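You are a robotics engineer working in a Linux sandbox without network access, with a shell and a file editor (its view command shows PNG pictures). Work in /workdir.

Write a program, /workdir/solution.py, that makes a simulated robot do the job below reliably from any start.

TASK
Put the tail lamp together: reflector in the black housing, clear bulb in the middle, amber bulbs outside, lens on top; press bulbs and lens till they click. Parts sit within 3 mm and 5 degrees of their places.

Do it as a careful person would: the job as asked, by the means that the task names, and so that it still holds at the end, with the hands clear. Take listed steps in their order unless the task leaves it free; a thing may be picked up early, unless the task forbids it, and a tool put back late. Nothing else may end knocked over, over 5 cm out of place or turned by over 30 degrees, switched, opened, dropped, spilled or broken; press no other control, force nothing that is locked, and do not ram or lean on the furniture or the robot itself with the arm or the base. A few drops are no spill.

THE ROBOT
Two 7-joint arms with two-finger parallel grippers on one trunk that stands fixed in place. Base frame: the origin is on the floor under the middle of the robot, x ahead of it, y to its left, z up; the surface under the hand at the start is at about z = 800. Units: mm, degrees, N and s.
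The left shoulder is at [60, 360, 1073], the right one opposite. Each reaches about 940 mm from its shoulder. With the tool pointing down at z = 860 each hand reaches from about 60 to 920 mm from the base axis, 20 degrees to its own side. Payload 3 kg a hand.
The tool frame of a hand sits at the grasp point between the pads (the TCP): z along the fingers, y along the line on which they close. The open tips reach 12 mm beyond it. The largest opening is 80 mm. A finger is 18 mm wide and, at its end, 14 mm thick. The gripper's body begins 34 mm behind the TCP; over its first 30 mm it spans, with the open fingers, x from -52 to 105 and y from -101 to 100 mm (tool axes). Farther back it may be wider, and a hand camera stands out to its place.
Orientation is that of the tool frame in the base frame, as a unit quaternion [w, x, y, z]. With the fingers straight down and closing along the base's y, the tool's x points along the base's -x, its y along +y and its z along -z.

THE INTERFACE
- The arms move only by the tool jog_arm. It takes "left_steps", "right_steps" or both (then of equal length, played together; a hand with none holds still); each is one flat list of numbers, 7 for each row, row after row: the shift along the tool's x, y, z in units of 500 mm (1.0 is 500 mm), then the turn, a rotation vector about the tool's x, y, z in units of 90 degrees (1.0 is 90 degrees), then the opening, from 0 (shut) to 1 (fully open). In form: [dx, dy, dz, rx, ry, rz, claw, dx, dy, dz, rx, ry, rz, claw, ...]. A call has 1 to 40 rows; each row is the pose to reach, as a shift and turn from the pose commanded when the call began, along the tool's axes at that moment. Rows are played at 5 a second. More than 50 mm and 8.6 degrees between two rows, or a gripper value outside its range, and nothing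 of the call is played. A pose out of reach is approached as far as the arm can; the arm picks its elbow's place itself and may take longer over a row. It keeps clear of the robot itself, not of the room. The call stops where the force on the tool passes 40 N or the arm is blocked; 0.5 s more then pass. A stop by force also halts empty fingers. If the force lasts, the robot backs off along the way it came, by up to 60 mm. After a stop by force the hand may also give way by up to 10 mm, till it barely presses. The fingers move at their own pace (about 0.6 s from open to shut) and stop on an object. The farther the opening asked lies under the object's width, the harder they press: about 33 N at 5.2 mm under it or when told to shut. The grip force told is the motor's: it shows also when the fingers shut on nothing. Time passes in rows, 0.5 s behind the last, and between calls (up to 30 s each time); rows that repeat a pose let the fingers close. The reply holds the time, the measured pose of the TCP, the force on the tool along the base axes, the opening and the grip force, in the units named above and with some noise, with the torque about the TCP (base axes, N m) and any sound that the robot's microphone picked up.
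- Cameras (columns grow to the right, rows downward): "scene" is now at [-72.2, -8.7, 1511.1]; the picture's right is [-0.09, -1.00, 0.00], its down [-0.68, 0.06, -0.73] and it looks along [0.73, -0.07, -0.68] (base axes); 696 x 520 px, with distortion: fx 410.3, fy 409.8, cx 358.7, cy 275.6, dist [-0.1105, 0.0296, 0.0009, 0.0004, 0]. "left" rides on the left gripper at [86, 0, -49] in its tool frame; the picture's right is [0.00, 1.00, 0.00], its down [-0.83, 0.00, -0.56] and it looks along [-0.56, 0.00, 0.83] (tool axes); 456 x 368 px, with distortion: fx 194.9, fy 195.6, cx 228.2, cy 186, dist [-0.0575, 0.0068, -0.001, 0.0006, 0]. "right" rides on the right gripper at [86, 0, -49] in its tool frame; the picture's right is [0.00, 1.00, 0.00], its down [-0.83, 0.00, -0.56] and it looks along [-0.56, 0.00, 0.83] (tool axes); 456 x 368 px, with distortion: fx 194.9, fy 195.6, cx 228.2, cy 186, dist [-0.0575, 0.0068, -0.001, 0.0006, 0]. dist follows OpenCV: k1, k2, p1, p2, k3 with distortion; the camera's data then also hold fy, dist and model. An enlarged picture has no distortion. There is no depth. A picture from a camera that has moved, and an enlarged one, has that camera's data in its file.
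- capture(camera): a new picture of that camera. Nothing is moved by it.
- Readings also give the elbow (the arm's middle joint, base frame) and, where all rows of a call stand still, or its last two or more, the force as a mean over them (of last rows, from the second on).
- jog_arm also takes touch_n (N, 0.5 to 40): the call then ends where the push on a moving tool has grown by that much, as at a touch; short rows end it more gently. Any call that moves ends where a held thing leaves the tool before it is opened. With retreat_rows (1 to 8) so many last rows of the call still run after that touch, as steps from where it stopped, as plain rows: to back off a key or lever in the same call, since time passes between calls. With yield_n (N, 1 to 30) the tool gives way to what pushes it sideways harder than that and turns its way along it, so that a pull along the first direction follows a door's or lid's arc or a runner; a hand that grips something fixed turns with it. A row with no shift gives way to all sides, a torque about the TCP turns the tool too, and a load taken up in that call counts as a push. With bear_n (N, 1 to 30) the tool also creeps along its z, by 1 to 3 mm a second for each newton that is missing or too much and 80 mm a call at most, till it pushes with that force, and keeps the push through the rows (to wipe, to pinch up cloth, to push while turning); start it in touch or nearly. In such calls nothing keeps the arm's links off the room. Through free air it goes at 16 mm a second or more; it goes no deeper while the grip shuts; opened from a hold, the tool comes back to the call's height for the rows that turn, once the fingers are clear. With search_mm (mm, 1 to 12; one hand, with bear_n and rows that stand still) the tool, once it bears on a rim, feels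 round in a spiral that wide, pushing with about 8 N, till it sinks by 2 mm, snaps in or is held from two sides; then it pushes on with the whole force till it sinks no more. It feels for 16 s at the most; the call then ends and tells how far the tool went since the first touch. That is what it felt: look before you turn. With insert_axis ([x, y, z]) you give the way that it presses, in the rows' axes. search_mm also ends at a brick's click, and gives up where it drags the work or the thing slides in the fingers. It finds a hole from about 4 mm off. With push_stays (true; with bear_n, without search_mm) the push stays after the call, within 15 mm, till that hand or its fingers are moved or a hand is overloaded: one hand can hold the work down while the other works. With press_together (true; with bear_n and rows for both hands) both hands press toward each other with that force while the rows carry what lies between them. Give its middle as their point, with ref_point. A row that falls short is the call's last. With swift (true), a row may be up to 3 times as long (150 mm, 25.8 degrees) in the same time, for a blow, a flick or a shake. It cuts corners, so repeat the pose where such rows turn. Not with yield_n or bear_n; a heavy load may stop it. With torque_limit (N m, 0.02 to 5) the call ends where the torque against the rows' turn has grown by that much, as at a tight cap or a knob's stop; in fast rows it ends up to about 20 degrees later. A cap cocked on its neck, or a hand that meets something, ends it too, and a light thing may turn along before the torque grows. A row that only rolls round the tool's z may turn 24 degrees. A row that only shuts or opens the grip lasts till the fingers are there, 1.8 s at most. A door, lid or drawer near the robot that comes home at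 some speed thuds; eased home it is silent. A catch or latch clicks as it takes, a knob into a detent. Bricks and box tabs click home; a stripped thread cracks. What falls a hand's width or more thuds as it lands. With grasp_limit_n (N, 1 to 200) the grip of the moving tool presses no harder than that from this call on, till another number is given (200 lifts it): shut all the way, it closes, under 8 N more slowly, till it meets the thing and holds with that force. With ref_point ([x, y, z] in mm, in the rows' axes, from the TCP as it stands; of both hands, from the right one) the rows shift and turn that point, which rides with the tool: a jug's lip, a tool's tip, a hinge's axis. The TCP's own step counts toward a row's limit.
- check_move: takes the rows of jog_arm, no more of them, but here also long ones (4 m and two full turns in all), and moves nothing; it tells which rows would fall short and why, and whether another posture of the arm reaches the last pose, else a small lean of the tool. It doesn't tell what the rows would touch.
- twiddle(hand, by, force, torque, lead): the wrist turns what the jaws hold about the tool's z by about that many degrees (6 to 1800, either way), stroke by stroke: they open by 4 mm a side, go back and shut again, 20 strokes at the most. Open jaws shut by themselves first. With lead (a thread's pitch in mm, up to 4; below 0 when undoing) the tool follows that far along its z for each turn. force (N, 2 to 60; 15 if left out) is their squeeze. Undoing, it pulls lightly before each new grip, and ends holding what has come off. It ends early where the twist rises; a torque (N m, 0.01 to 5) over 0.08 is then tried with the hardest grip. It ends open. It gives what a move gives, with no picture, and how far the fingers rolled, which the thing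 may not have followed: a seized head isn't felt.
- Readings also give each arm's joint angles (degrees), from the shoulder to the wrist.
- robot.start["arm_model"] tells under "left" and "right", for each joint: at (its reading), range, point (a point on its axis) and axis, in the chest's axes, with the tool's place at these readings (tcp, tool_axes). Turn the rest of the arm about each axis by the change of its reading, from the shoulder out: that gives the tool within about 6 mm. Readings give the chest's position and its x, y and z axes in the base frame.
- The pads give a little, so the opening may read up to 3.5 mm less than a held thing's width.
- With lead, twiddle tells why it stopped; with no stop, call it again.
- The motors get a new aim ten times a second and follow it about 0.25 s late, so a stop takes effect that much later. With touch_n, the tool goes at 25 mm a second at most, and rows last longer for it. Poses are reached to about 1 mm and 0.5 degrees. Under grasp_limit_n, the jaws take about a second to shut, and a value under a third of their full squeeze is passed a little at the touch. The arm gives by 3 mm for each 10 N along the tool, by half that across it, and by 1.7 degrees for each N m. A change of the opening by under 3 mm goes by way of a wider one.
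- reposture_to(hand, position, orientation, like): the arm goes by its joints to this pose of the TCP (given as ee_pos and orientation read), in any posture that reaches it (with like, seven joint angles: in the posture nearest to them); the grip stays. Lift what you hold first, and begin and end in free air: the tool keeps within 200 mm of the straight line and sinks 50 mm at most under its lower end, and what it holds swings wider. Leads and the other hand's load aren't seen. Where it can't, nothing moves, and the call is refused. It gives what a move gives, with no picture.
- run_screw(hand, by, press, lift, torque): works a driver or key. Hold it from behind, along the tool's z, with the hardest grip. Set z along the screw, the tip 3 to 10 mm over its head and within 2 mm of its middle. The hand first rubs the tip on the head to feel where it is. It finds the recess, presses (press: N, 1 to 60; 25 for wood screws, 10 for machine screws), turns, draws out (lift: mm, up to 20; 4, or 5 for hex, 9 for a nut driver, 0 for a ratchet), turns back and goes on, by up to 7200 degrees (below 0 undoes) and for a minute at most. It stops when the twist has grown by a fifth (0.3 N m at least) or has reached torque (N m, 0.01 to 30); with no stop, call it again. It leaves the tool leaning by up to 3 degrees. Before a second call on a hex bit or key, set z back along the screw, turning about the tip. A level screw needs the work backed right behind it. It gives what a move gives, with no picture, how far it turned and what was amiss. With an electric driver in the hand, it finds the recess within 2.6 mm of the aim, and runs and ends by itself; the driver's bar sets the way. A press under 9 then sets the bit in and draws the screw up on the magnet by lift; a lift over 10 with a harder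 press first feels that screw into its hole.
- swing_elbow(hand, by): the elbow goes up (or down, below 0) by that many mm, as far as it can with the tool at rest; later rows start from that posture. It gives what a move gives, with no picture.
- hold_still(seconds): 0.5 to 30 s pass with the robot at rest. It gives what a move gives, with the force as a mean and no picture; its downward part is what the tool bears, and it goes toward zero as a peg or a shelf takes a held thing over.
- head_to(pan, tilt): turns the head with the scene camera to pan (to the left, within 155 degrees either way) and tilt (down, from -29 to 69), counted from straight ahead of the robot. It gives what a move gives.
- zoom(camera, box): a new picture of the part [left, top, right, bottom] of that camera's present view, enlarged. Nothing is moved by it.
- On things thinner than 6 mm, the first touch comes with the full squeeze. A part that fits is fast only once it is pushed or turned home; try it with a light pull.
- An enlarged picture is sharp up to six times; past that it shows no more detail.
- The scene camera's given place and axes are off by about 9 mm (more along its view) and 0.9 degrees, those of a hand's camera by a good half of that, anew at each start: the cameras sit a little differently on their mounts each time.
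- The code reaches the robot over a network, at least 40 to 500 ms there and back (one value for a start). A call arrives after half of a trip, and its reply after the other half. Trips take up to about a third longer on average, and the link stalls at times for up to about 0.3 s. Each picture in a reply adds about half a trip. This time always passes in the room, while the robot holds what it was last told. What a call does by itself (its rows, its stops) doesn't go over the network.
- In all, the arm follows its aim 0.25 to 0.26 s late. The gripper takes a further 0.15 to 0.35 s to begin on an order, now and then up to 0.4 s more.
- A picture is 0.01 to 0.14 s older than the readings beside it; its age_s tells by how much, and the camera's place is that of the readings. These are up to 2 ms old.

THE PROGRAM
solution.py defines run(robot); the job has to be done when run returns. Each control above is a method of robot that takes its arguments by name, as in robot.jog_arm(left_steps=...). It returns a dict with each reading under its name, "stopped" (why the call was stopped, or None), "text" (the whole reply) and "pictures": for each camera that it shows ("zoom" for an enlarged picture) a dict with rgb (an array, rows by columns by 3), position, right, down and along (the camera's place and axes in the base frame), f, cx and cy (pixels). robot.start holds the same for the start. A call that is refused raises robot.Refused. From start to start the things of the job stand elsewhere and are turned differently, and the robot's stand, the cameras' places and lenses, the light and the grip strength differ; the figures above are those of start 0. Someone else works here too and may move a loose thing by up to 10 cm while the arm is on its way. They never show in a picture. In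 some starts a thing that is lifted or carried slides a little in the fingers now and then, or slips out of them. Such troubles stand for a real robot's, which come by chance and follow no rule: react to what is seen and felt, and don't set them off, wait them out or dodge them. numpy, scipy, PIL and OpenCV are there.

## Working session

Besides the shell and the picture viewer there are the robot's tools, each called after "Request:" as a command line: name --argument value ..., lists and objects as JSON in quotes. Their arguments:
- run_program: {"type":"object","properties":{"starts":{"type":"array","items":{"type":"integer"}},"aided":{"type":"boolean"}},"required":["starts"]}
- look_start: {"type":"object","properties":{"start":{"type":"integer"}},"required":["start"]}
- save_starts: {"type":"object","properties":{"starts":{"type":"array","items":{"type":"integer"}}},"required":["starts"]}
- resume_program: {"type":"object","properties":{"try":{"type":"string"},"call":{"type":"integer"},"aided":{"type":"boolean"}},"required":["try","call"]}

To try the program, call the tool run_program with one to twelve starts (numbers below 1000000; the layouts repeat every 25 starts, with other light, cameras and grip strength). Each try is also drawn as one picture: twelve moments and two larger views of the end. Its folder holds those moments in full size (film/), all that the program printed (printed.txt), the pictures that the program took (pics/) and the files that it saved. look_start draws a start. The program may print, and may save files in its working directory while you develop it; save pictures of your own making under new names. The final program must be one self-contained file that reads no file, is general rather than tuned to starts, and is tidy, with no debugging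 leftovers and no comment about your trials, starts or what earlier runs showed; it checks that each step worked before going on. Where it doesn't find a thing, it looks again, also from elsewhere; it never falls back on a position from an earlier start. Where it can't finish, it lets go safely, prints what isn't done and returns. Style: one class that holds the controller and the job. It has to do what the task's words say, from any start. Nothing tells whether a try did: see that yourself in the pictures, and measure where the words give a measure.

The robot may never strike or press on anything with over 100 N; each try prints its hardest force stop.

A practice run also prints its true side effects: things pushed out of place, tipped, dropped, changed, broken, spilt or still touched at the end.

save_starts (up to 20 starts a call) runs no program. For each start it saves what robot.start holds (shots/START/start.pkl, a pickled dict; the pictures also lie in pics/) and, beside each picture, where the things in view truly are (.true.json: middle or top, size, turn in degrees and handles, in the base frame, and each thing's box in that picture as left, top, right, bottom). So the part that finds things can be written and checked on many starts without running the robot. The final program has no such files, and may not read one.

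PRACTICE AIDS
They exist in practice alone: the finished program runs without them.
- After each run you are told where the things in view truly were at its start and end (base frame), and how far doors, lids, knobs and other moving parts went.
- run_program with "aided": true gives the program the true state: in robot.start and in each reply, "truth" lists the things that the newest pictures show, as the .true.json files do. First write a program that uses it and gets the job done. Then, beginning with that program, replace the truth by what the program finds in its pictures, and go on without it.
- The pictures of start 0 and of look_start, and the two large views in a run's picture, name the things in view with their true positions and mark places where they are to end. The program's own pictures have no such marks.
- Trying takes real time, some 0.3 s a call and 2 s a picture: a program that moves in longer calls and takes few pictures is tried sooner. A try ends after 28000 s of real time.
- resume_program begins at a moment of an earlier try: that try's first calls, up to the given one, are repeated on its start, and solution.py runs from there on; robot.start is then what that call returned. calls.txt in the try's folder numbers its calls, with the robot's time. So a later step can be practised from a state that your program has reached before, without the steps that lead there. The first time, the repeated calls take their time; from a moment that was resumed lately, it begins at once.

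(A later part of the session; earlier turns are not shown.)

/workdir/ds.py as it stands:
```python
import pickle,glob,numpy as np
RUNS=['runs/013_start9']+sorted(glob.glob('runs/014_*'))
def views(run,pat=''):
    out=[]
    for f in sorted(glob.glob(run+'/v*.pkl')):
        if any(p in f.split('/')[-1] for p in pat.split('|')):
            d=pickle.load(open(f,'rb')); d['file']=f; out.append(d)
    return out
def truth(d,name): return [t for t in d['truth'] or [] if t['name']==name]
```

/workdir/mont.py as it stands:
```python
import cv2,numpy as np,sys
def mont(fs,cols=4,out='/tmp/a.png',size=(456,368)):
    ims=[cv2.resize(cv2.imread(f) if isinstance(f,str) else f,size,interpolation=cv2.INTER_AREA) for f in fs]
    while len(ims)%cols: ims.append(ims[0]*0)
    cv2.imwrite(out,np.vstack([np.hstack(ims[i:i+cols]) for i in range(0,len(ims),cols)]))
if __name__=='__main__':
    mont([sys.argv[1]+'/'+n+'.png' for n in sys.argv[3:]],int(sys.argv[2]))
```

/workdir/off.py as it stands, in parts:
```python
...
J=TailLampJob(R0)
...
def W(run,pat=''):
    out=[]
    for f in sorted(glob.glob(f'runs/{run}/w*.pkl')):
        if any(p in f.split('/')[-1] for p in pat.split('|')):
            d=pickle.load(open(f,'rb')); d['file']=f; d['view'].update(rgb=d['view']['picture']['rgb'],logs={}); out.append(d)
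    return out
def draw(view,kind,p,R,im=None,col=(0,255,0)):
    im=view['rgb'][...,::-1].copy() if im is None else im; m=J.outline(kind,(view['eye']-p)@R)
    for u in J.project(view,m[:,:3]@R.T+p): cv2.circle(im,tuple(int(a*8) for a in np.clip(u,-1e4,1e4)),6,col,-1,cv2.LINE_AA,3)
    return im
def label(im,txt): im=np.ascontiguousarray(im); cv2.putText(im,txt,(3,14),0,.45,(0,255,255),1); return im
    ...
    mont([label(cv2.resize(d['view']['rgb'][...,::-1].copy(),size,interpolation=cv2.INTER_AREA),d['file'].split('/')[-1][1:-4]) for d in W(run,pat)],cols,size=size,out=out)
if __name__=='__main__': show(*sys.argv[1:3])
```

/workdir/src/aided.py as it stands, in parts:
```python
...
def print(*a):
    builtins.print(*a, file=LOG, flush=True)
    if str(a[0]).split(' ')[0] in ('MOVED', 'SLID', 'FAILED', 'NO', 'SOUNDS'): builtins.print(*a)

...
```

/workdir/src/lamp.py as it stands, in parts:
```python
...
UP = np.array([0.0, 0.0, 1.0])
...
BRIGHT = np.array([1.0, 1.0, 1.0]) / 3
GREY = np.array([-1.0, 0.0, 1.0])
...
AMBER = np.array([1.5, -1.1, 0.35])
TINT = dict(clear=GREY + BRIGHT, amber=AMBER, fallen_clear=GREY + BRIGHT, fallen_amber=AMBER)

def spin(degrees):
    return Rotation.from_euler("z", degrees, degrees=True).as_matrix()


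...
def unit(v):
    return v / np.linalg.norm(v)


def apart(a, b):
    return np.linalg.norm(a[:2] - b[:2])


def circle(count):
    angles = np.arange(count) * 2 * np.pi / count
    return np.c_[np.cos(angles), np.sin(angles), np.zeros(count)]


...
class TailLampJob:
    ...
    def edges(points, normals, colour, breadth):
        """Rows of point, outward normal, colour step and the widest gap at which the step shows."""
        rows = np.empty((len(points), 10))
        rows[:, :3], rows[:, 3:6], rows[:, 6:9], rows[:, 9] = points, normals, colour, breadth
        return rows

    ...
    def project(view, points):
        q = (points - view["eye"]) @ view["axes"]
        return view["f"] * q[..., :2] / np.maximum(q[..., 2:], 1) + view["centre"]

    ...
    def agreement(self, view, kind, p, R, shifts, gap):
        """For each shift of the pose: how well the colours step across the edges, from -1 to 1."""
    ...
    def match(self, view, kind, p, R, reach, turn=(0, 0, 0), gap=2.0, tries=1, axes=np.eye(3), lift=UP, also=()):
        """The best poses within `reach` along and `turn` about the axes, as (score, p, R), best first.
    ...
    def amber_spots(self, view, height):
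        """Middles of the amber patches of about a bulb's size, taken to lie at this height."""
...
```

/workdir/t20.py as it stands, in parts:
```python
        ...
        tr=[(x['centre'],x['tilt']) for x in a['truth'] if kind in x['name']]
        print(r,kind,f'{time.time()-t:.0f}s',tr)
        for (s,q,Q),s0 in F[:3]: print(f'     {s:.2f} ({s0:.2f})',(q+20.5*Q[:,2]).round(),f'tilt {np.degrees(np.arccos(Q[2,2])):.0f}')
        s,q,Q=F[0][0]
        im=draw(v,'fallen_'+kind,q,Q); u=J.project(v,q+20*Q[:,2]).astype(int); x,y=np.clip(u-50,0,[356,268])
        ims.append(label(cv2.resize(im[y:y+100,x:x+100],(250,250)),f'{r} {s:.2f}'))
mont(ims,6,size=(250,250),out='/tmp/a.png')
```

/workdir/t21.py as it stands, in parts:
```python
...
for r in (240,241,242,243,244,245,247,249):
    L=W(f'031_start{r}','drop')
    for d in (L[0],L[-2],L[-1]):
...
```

View /tmp/a.png

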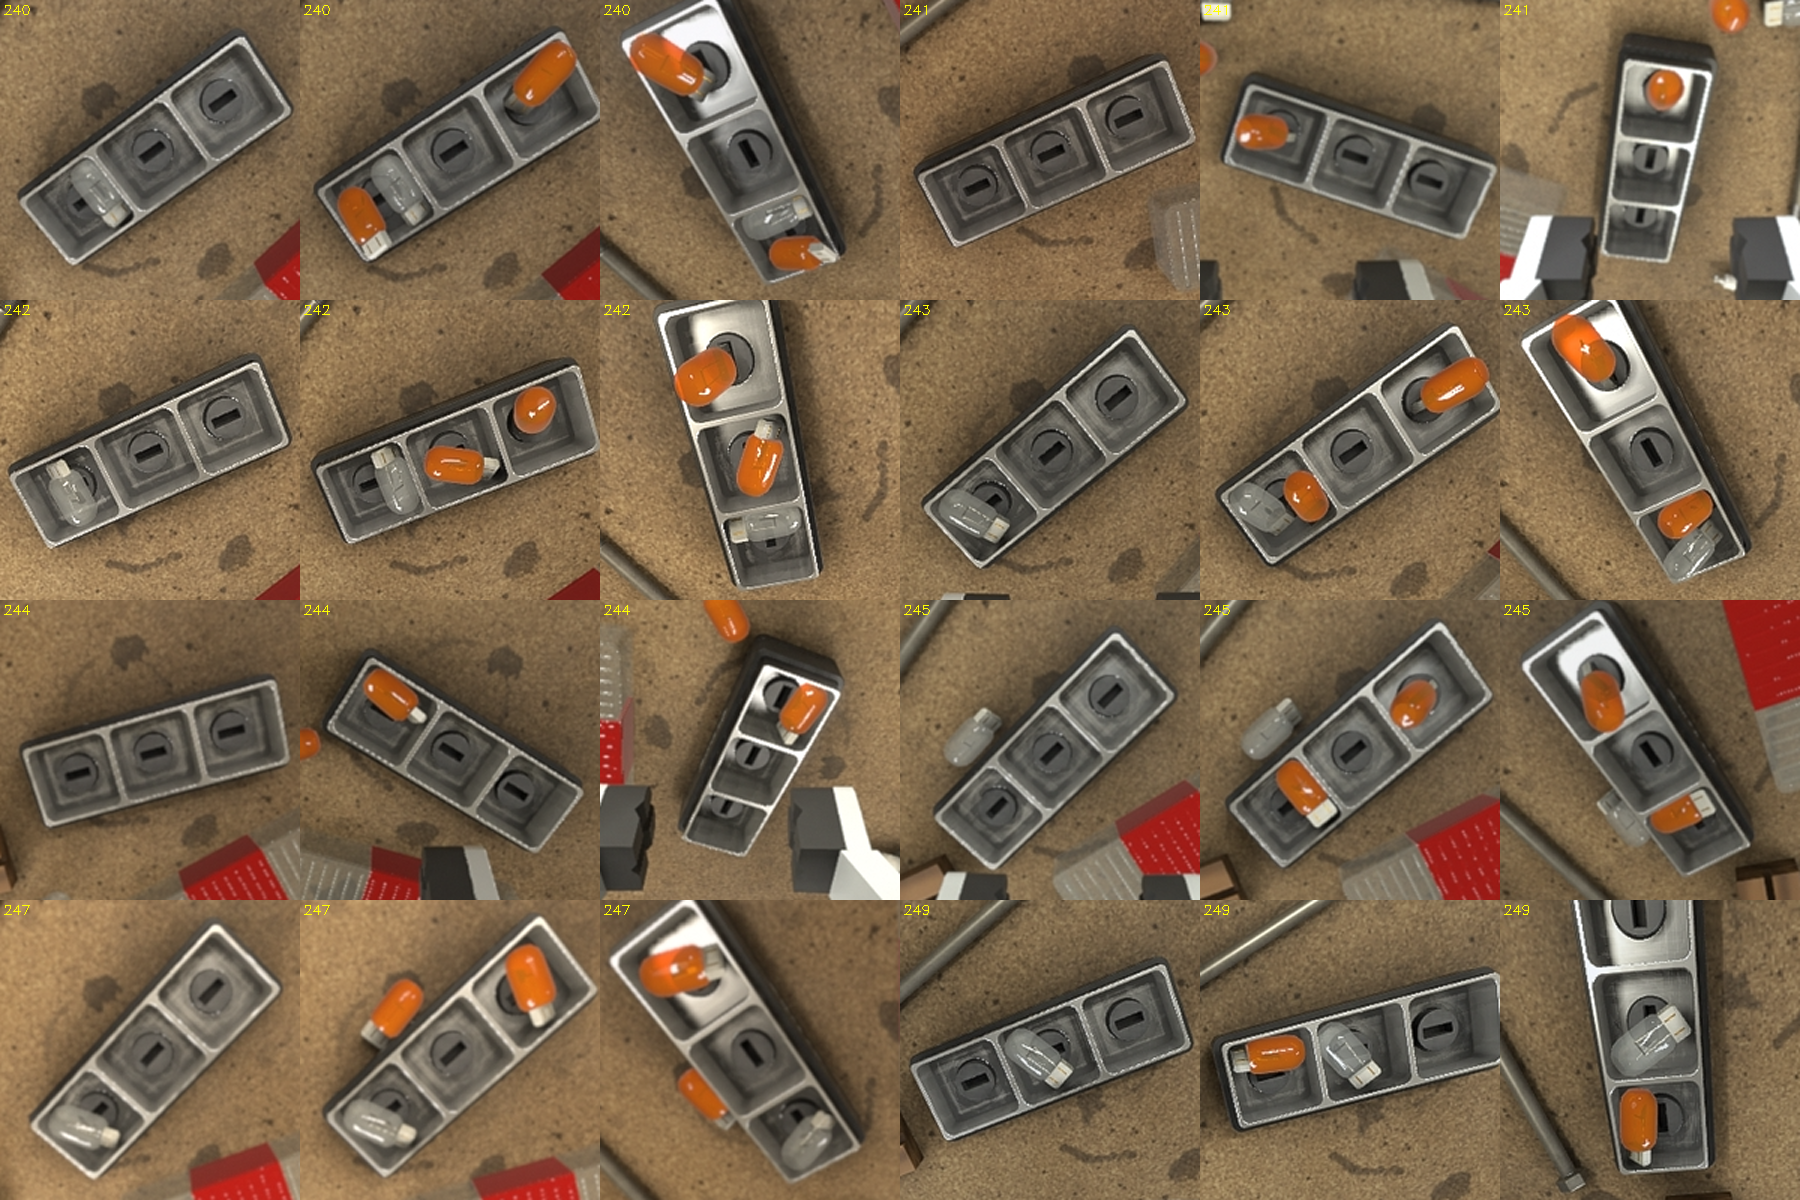

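```bash
cd /workdir; cat > t22.py <<'E'
from off import *
import itertools
MODE=sys.argv[1] if len(sys.argv)>1 else 'a'
glass=J.shapes['glass']
box=np.array(list(itertools.product((-8,-4,0,4,8),(-2.5,2.5),(0,4,8))),float)
def outline(self,kind,eye):
    if not kind.startswith('fallen'): return OLD(self,kind,eye)
    tint=TINT[kind]
    sight=unit(25*UP-eye); across=unit(np.cross(sight,UP)+1e-6); up=np.cross(sight,across)
    normals=circle(24)[:,:2]@[across,up]
    out=[]
    for pts,col in ((glass,tint),):
        rays=(pts-eye)/((pts-eye)@sight)[:,None]
        out.append(self.edges(pts[np.argmax(rays@normals.T,0)],normals,col,9))
    out+= [self.edges(np.linspace(10*s*across+16*UP,10*s*across+31*UP,6),s*across,tint,9) for s in (1,-1)]
    shown=np.hypot(*sight[:2])
    if shown>0.6:
        w=np.hypot(8*across[0],2.5*across[1]); w=abs(8*across[0])+abs(2.5*across[1])
        d=abs(8*up[0])+abs(2.5*up[1]); down=-np.sign(up[2])*up
        col=GREY+BRIGHT if MODE!='b' else 1.5*BRIGHT+0.5*GREY
        out+=[self.edges(np.linspace(w*s*across+1*UP,w*s*across+6*UP,5),s*across,col,9) for s in (1,-1)]
        out+=[self.edges(np.linspace(-0.7*w*across,0.7*w*across,6)+0.7*d*down*abs(sight[2]),down,col,9)]
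    return np.vstack(out)
OLD=TailLampJob.outline; TailLampJob.outline=outline
def fallen(views,kind,p,lamp):
    shape='fallen_'+kind
    seeds=[]
    v=views[0]
    for tilt,n in ((0,1),(45,8),(90,16)):
        for az in np.arange(n)*360/n:
            R=spin(az)@Rotation.from_euler('y',tilt,degrees=True).as_matrix()@spin(45)
            g=np.arange(-135,136,3.); shifts=np.array([(x,y,0) for x in g for y in g])
            c=np.r_[p[:2],820.]
            sc=J.agreement(v,shape,c-22*R[:,2],R,shifts,2.5)
            for _ in range(6):
                i=sc.argmax(); seeds.append((sc[i],c+shifts[i],R)); sc[np.linalg.norm(shifts-shifts[i],axis=1)<15]=-1
    seeds.sort(key=lambda s:-s[0]); keep=[]
    for s in seeds:
        if sum(apart(s[1],k[1])<12 for k in keep)<2: keep.append(s)
        if len(keep)>=12: break
    out=[]
    for s,c,R in keep:
        f=J.match(v,shape,c-22*R[:,2],R,(6,6,16),(21,21,45),gap=2,axes=R,lift=unit(v['eye']-c),also=views[1:])[0]
        out.append((f,s))
    return sorted(out,key=lambda f:-f[0][0])
if __name__=='__main__':
  ims=[]
  for r in (240,241,242,243,244,245,247,249):
    L=W(f'031_start{r}','drop')
    for a,b in list(zip(L[::2],L[1::2]))[:2]:
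        kind='clear' if 'clear' in a['tag'] else 'amber'
        v=a['view']; c=v['eye']+v['axes']@np.r_[(np.array([228,184])-v['centre'])/v['f'],1]*1; ray=c-v['eye']; p=v['eye']+ray*(800-v['eye'][2])/ray[2]
        t=time.time(); F=fallen([a['view'],b['view']],kind,p,None)
        tr=[(x['centre'],x['tilt']) for x in a['truth'] if kind in x['name']]
        print(r,kind,f'{time.time()-t:.0f}s',tr[0])
        for (s,q,Q),s0 in F[:4]: print(f'     {s:.2f} ({s0:.2f}) err {np.linalg.norm(q+20.5*Q[:,2]-tr[0][0]):.0f}',f'tilt {np.degrees(np.arccos(Q[2,2])):.0f}',end=';')
        print()
        s,q,Q=F[0][0]
        im=draw(v,'fallen_'+kind,q,Q); u=J.project(v,q+20*Q[:,2]).astype(int); x,y=np.clip(u-50,0,[356,268])
        ims.append(label(cv2.resize(im[y:y+100,x:x+100],(250,250)),f'{r} {s:.2f}'))
  mont(ims,6,size=(250,250),out='/tmp/a.png')
E
python t22.py
```

```text
240 clear 45s ([777.0, -191.0, 826.0], 90)
     0.52 (0.52) err 8 tilt 52;     0.45 (0.58) err 127 tilt 46;     0.44 (0.54) err 123 tilt 21;     0.43 (0.62) err 126 tilt 50;
240 amber 33s ([782.0, -284.0, 830.0], 56)
     0.59 (0.65) err 122 tilt 67;     0.54 (0.64) err 4 tilt 29;     0.46 (0.67) err 5 tilt 40;     0.44 (0.60) err 113 tilt 9;
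241 clear 31s ([804.0, 33.0, 810.0], 90)
     0.60 (0.72) err 10 tilt 39;     0.59 (0.75) err 5 tilt 71;     0.42 (0.72) err 9 tilt 69;     0.42 (0.56) err 141 tilt 19;
241 amber 36s ([760.0, 28.0, 821.0], 0)
     0.52 (0.58) err 2 tilt 8;     0.52 (0.52) err 45 tilt 98;     0.47 (0.48) err 252 tilt 41;     0.46 (0.49) err 47 tilt 72;
242 clear 24s ([746.0, -218.0, 827.0], 91)
     0.57 (0.66) err 5 tilt 66;     0.56 (0.63) err 4 tilt 66;     0.47 (0.49) err 7 tilt 48;     0.47 (0.50) err 176 tilt 45;
242 amber 31s ([726.0, -314.0, 832.0], 28)
     0.63 (0.61) err 155 tilt 36;     0.59 (0.62) err 16 tilt 42;     0.58 (0.75) err 157 tilt 48;     0.54 (0.73) err 155 tilt 10;
243 clear 40s ([729.0, -107.0, 828.0], 82)
     0.61 (0.62) err 6 tilt 64;     0.56 (0.63) err 6 tilt 59;     0.50 (0.58) err 30 tilt 30;     0.41 (0.58) err 125 tilt 8;
243 amber 40s ([739.0, -222.0, 830.0], 41)
     0.57 (0.58) err 2 tilt 29;     0.47 (0.48) err 113 tilt 44;     0.45 (0.53) err 110 tilt 34;     0.44 (0.50) err 112 tilt 33;
244 clear 38s ([686.0, 14.0, 810.0], 90)
     0.58 (0.63) err 68 tilt 59;     0.54 (0.59) err 67 tilt 115;     0.54 (0.61) err 133 tilt 21;     0.49 (0.75) err 133 tilt 40;
244 amber 35s ([721.0, -8.0, 810.0], 90)
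     0.59 (0.64) err 1 tilt 95;     0.58 (0.62) err 1 tilt 96;     0.50 (0.61) err 51 tilt 112;     0.47 (0.58) err 161 tilt 10;
245 clear 41s ([777.0, -214.0, 810.0], 90)
     0.56 (0.69) err 3 tilt 89;     0.52 (0.72) err 8 tilt 52;     0.52 (0.69) err 6 tilt 19;     0.39 (0.59) err 144 tilt 21;
245 amber 41s ([740.0, -289.0, 830.0], 38)
     0.58 (0.62) err 86 tilt 16;     0.55 (0.61) err 3 tilt 70;     0.51 (0.63) err 86 tilt 15;     0.48 (0.63) err 116 tilt 15;
247 clear 32s ([709.0, -120.0, 827.0], 92)
     0.60 (0.59) err 2 tilt 79;     0.59 (0.60) err 2 tilt 63;     0.48 (0.69) err 98 tilt 18;     0.45 (0.53) err 107 tilt 68;
247 amber 34s ([733.0, -230.0, 827.0], 91)
     0.54 (0.64) err 5 tilt 106;     0.46 (0.52) err 127 tilt 39;     0.45 (0.55) err 173 tilt 59;     0.43 (0.67) err 4 tilt 45;
249 clear 32s ([658.0, -109.0, 827.0], 92)
     0.52 (0.64) err 7 tilt 35;     0.51 (0.62) err 123 tilt 57;     0.46 (0.63) err 125 tilt 69;     0.44 (0.65) err 7 tilt 101;
249 amber 42s ([673.0, -67.0, 827.0], 91)
     0.65 (0.57) err 2 tilt 94;     0.65 (0.59) err 1 tilt 96;     0.52 (0.54) err 81 tilt 69;     0.50 (0.58) err 78 tilt 54;
```

```bash
cd /workdir; cat > t22.py <<'E'
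from off import *
import itertools
MODE=sys.argv[1] if len(sys.argv)>1 else 'a'
glass=J.shapes['glass'].reshape(20,48,3)[:,::2].reshape(-1,3)-24*UP
C24=circle(24)[:,:2]
def outline(self,kind,eye):
    if not kind.startswith('fallen'): return OLD(self,kind,eye)
    tint=TINT[kind]
    sight=unit(-eye); across=unit(np.cross(sight,UP)+1e-6); up=np.cross(across,sight)
    normals=C24@[across,up]
    rays=(glass-eye)/((glass-eye)@sight)[:,None]
    rows=self.edges(glass[np.argmax(rays@normals.T,0)],normals,tint,9)
    out=[rows]
    out+= [self.edges(np.linspace(10*s*across-8*UP,10*s*across+7*UP,5),s*across,tint,9) for s in (1,-1)]
    if np.hypot(*sight[:2])>0.6:
        w=abs(8*across[0])+abs(2.5*across[1])
        d=abs(8*up[0])+abs(2.5*up[1])
        col=GREY+BRIGHT if MODE!='b' else 1.5*BRIGHT+0.5*GREY
        if kind=='fallen_clear': out[0]=rows[normals@up>-0.8]
        out+=[self.edges(np.linspace(w*s*across-23*UP,w*s*across-19*UP,4),s*across,col,9) for s in (1,-1)]
        out+=[self.edges(np.linspace(-0.6*w*across,0.6*w*across,6)-24*UP-0.8*d*up,-up,col,9)]
    return np.vstack(out)
OLD=TailLampJob.outline; TailLampJob.outline=outline
def fallen(views,kind,p,lamp):
    shape='fallen_'+kind
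    seeds=[]
    v=views[0]
    g=np.arange(-120,121,3.); shifts=np.array([(x,y,0) for x in g for y in g])
    for tilt,z,n in ((0,24,1),(0,34,1),(40,33,10),(90,10,16),(90,27,16)):
        for az in np.arange(n)*360/n:
            R=spin(az)@Rotation.from_euler('y',tilt,degrees=True).as_matrix()@spin(45)
            c=np.r_[p[:2],800.+z]
            sc=np.mean([J.agreement(w,shape,c,R,shifts,2.5) for w in views],0)
            for _ in range(3):
                i=sc.argmax(); seeds.append((sc[i],c+shifts[i],R)); sc[np.linalg.norm(shifts-shifts[i],axis=1)<15]=-1
    seeds.sort(key=lambda s:-s[0]); keep=[]
    if kind=='amber':
        spots=J.amber_spots(v,825)
        seeds=[s for s in seeds if any(apart(s[1],q)<12 for q in spots)]
    for s in seeds:
        if sum(apart(s[1],k[1])<12 for k in keep)<3: keep.append(s)
        if len(keep)>=5: break
    out=[]
    for s,c,R in keep:
        f=J.match(v,shape,c,R,(4,4,4),(24,24,45),gap=1.8,axes=R,lift=R[:,2],also=views[1:])[0]
        out.append((f,s))
    return sorted(out,key=lambda f:-f[0][0])
if __name__=='__main__':
  ims=[]
  for r in (240,241,242,243,244,245,247,249):
    L=W(f'031_start{r}','drop')
    for a,b in list(zip(L[::2],L[1::2]))[:2]:
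        kind='clear' if 'clear' in a['tag'] else 'amber'
        v=a['view']; c=v['eye']+v['axes']@np.r_[(np.array([228,184])-v['centre'])/v['f'],1]*1; ray=c-v['eye']; p=v['eye']+ray*(800-v['eye'][2])/ray[2]
        t=time.time(); F=fallen([a['view'],b['view']],kind,p,None)
        tr=[(x['centre'],x['tilt']) for x in a['truth'] if kind in x['name']]
        print(r,kind,f'{time.time()-t:.0f}s',tr[0])
        if not F: continue
        for (s,q,Q),s0 in F[:5]: print(f'     {s:.2f} ({s0:.2f}) err {np.linalg.norm(q-3.5*Q[:,2]-tr[0][0]):.0f}',f'tilt {np.degrees(np.arccos(Q[2,2])):.0f}',end=';')
        print()
        s,q,Q=F[0][0]
        im=draw(v,'fallen_'+kind,q,Q); u=J.project(v,q).astype(int); x,y=np.clip(u-40,0,[376,288])
        ims.append(label(cv2.resize(im[y:y+80,x:x+80],(250,250)),f'{r} {s:.2f}'))
  mont(ims,6,size=(250,250),out='/tmp/a.png')
E
timeout 550 python t22.py
```

```text
240 clear 13s ([777.0, -191.0, 826.0], 90)
     0.48 (0.58) err 2 tilt 88;     0.46 (0.56) err 7 tilt 104;     0.44 (0.52) err 6 tilt 113;     0.43 (0.55) err 14 tilt 28;     0.42 (0.51) err 124 tilt 48;
240 amber 12s ([782.0, -284.0, 830.0], 56)
     0.55 (0.73) err 1 tilt 46;     0.54 (0.62) err 1 tilt 46;     0.46 (0.36) err 2 tilt 31;     0.44 (0.62) err 5 tilt 31;     0.35 (0.44) err 16 tilt 65;
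241 clear 11s ([804.0, 33.0, 810.0], 90)
     0.86 (0.68) err 1 tilt 102;     0.82 (0.81) err 2 tilt 96;     0.74 (0.82) err 1 tilt 91;     0.57 (0.53) err 21 tilt 43;     0.53 (0.52) err 23 tilt 44;
241 amber 14s ([760.0, 28.0, 821.0], 0)
     0.50 (0.59) err 2 tilt 8;     0.49 (0.49) err 3 tilt 8;     0.46 (0.55) err 6 tilt 8;     0.40 (0.36) err 17 tilt 63;     0.32 (0.34) err 19 tilt 82;
242 clear 11s ([746.0, -218.0, 827.0], 91)
     0.56 (0.56) err 4 tilt 63;     0.55 (0.54) err 6 tilt 81;     0.51 (0.63) err 6 tilt 64;     0.43 (0.49) err 4 tilt 49;     0.35 (0.49) err 158 tilt 18;
242 amber 13s ([726.0, -314.0, 832.0], 28)
     0.57 (0.61) err 2 tilt 11;     0.54 (0.57) err 10 tilt 25;     0.53 (0.63) err 5 tilt 35;     0.38 (0.45) err 33 tilt 84;     0.33 (0.41) err 14 tilt 112;
243 clear 9s ([729.0, -107.0, 828.0], 82)
     0.67 (0.65) err 2 tilt 105;     0.54 (0.58) err 15 tilt 102;     0.53 (0.61) err 2 tilt 69;     0.51 (0.58) err 4 tilt 50;     0.45 (0.58) err 16 tilt 104;
243 amber 6s ([739.0, -222.0, 830.0], 41)
     0.69 (0.79) err 1 tilt 40;     0.69 (0.58) err 1 tilt 40;     0.57 (0.57) err 5 tilt 33;     0.42 (0.38) err 3 tilt 33;
244 clear 7s ([686.0, 14.0, 810.0], 90)
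     0.57 (0.58) err 71 tilt 96;     0.55 (0.52) err 70 tilt 100;     0.39 (0.61) err 38 tilt 1;     0.37 (0.55) err 35 tilt 33;     0.37 (0.50) err 38 tilt 7;
244 amber 13s ([721.0, -8.0, 810.0], 90)
     0.59 (0.63) err 1 tilt 95;     0.59 (0.61) err 1 tilt 93;     0.49 (0.51) err 12 tilt 82;     0.40 (0.43) err 14 tilt 82;     0.33 (0.41) err 23 tilt 89;
245 clear 8s ([777.0, -214.0, 810.0], 90)
     0.64 (0.66) err 2 tilt 95;     0.63 (0.60) err 2 tilt 93;     0.54 (0.64) err 1 tilt 96;     0.41 (0.61) err 186 tilt 32;     0.39 (0.56) err 186 tilt 29;
245 amber 10s ([740.0, -289.0, 830.0], 38)
     0.53 (0.61) err 6 tilt 6;     0.49 (0.61) err 2 tilt 16;     0.48 (0.53) err 12 tilt 39;     0.47 (0.57) err 2 tilt 11;     0.42 (0.54) err 11 tilt 28;
247 clear 12s ([709.0, -120.0, 827.0], 92)
     0.64 (0.55) err 3 tilt 93;     0.59 (0.61) err 3 tilt 51;     0.57 (0.52) err 13 tilt 110;     0.53 (0.56) err 2 tilt 59;     0.53 (0.55) err 8 tilt 23;
247 amber 11s ([733.0, -230.0, 827.0], 91)
     0.60 (0.66) err 2 tilt 112;     0.59 (0.66) err 3 tilt 108;     0.51 (0.62) err 7 tilt 85;
249 clear 12s ([658.0, -109.0, 827.0], 92)
     0.66 (0.55) err 2 tilt 105;     0.66 (0.67) err 2 tilt 104;     0.54 (0.63) err 2 tilt 81;     0.52 (0.62) err 1 tilt 68;     0.42 (0.55) err 148 tilt 8;
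249 amber 8s ([673.0, -67.0, 827.0], 91)
     0.64 (0.58) err 1 tilt 90;     0.61 (0.57) err 0 tilt 91;     0.49 (0.56) err 8 tilt 29;
```

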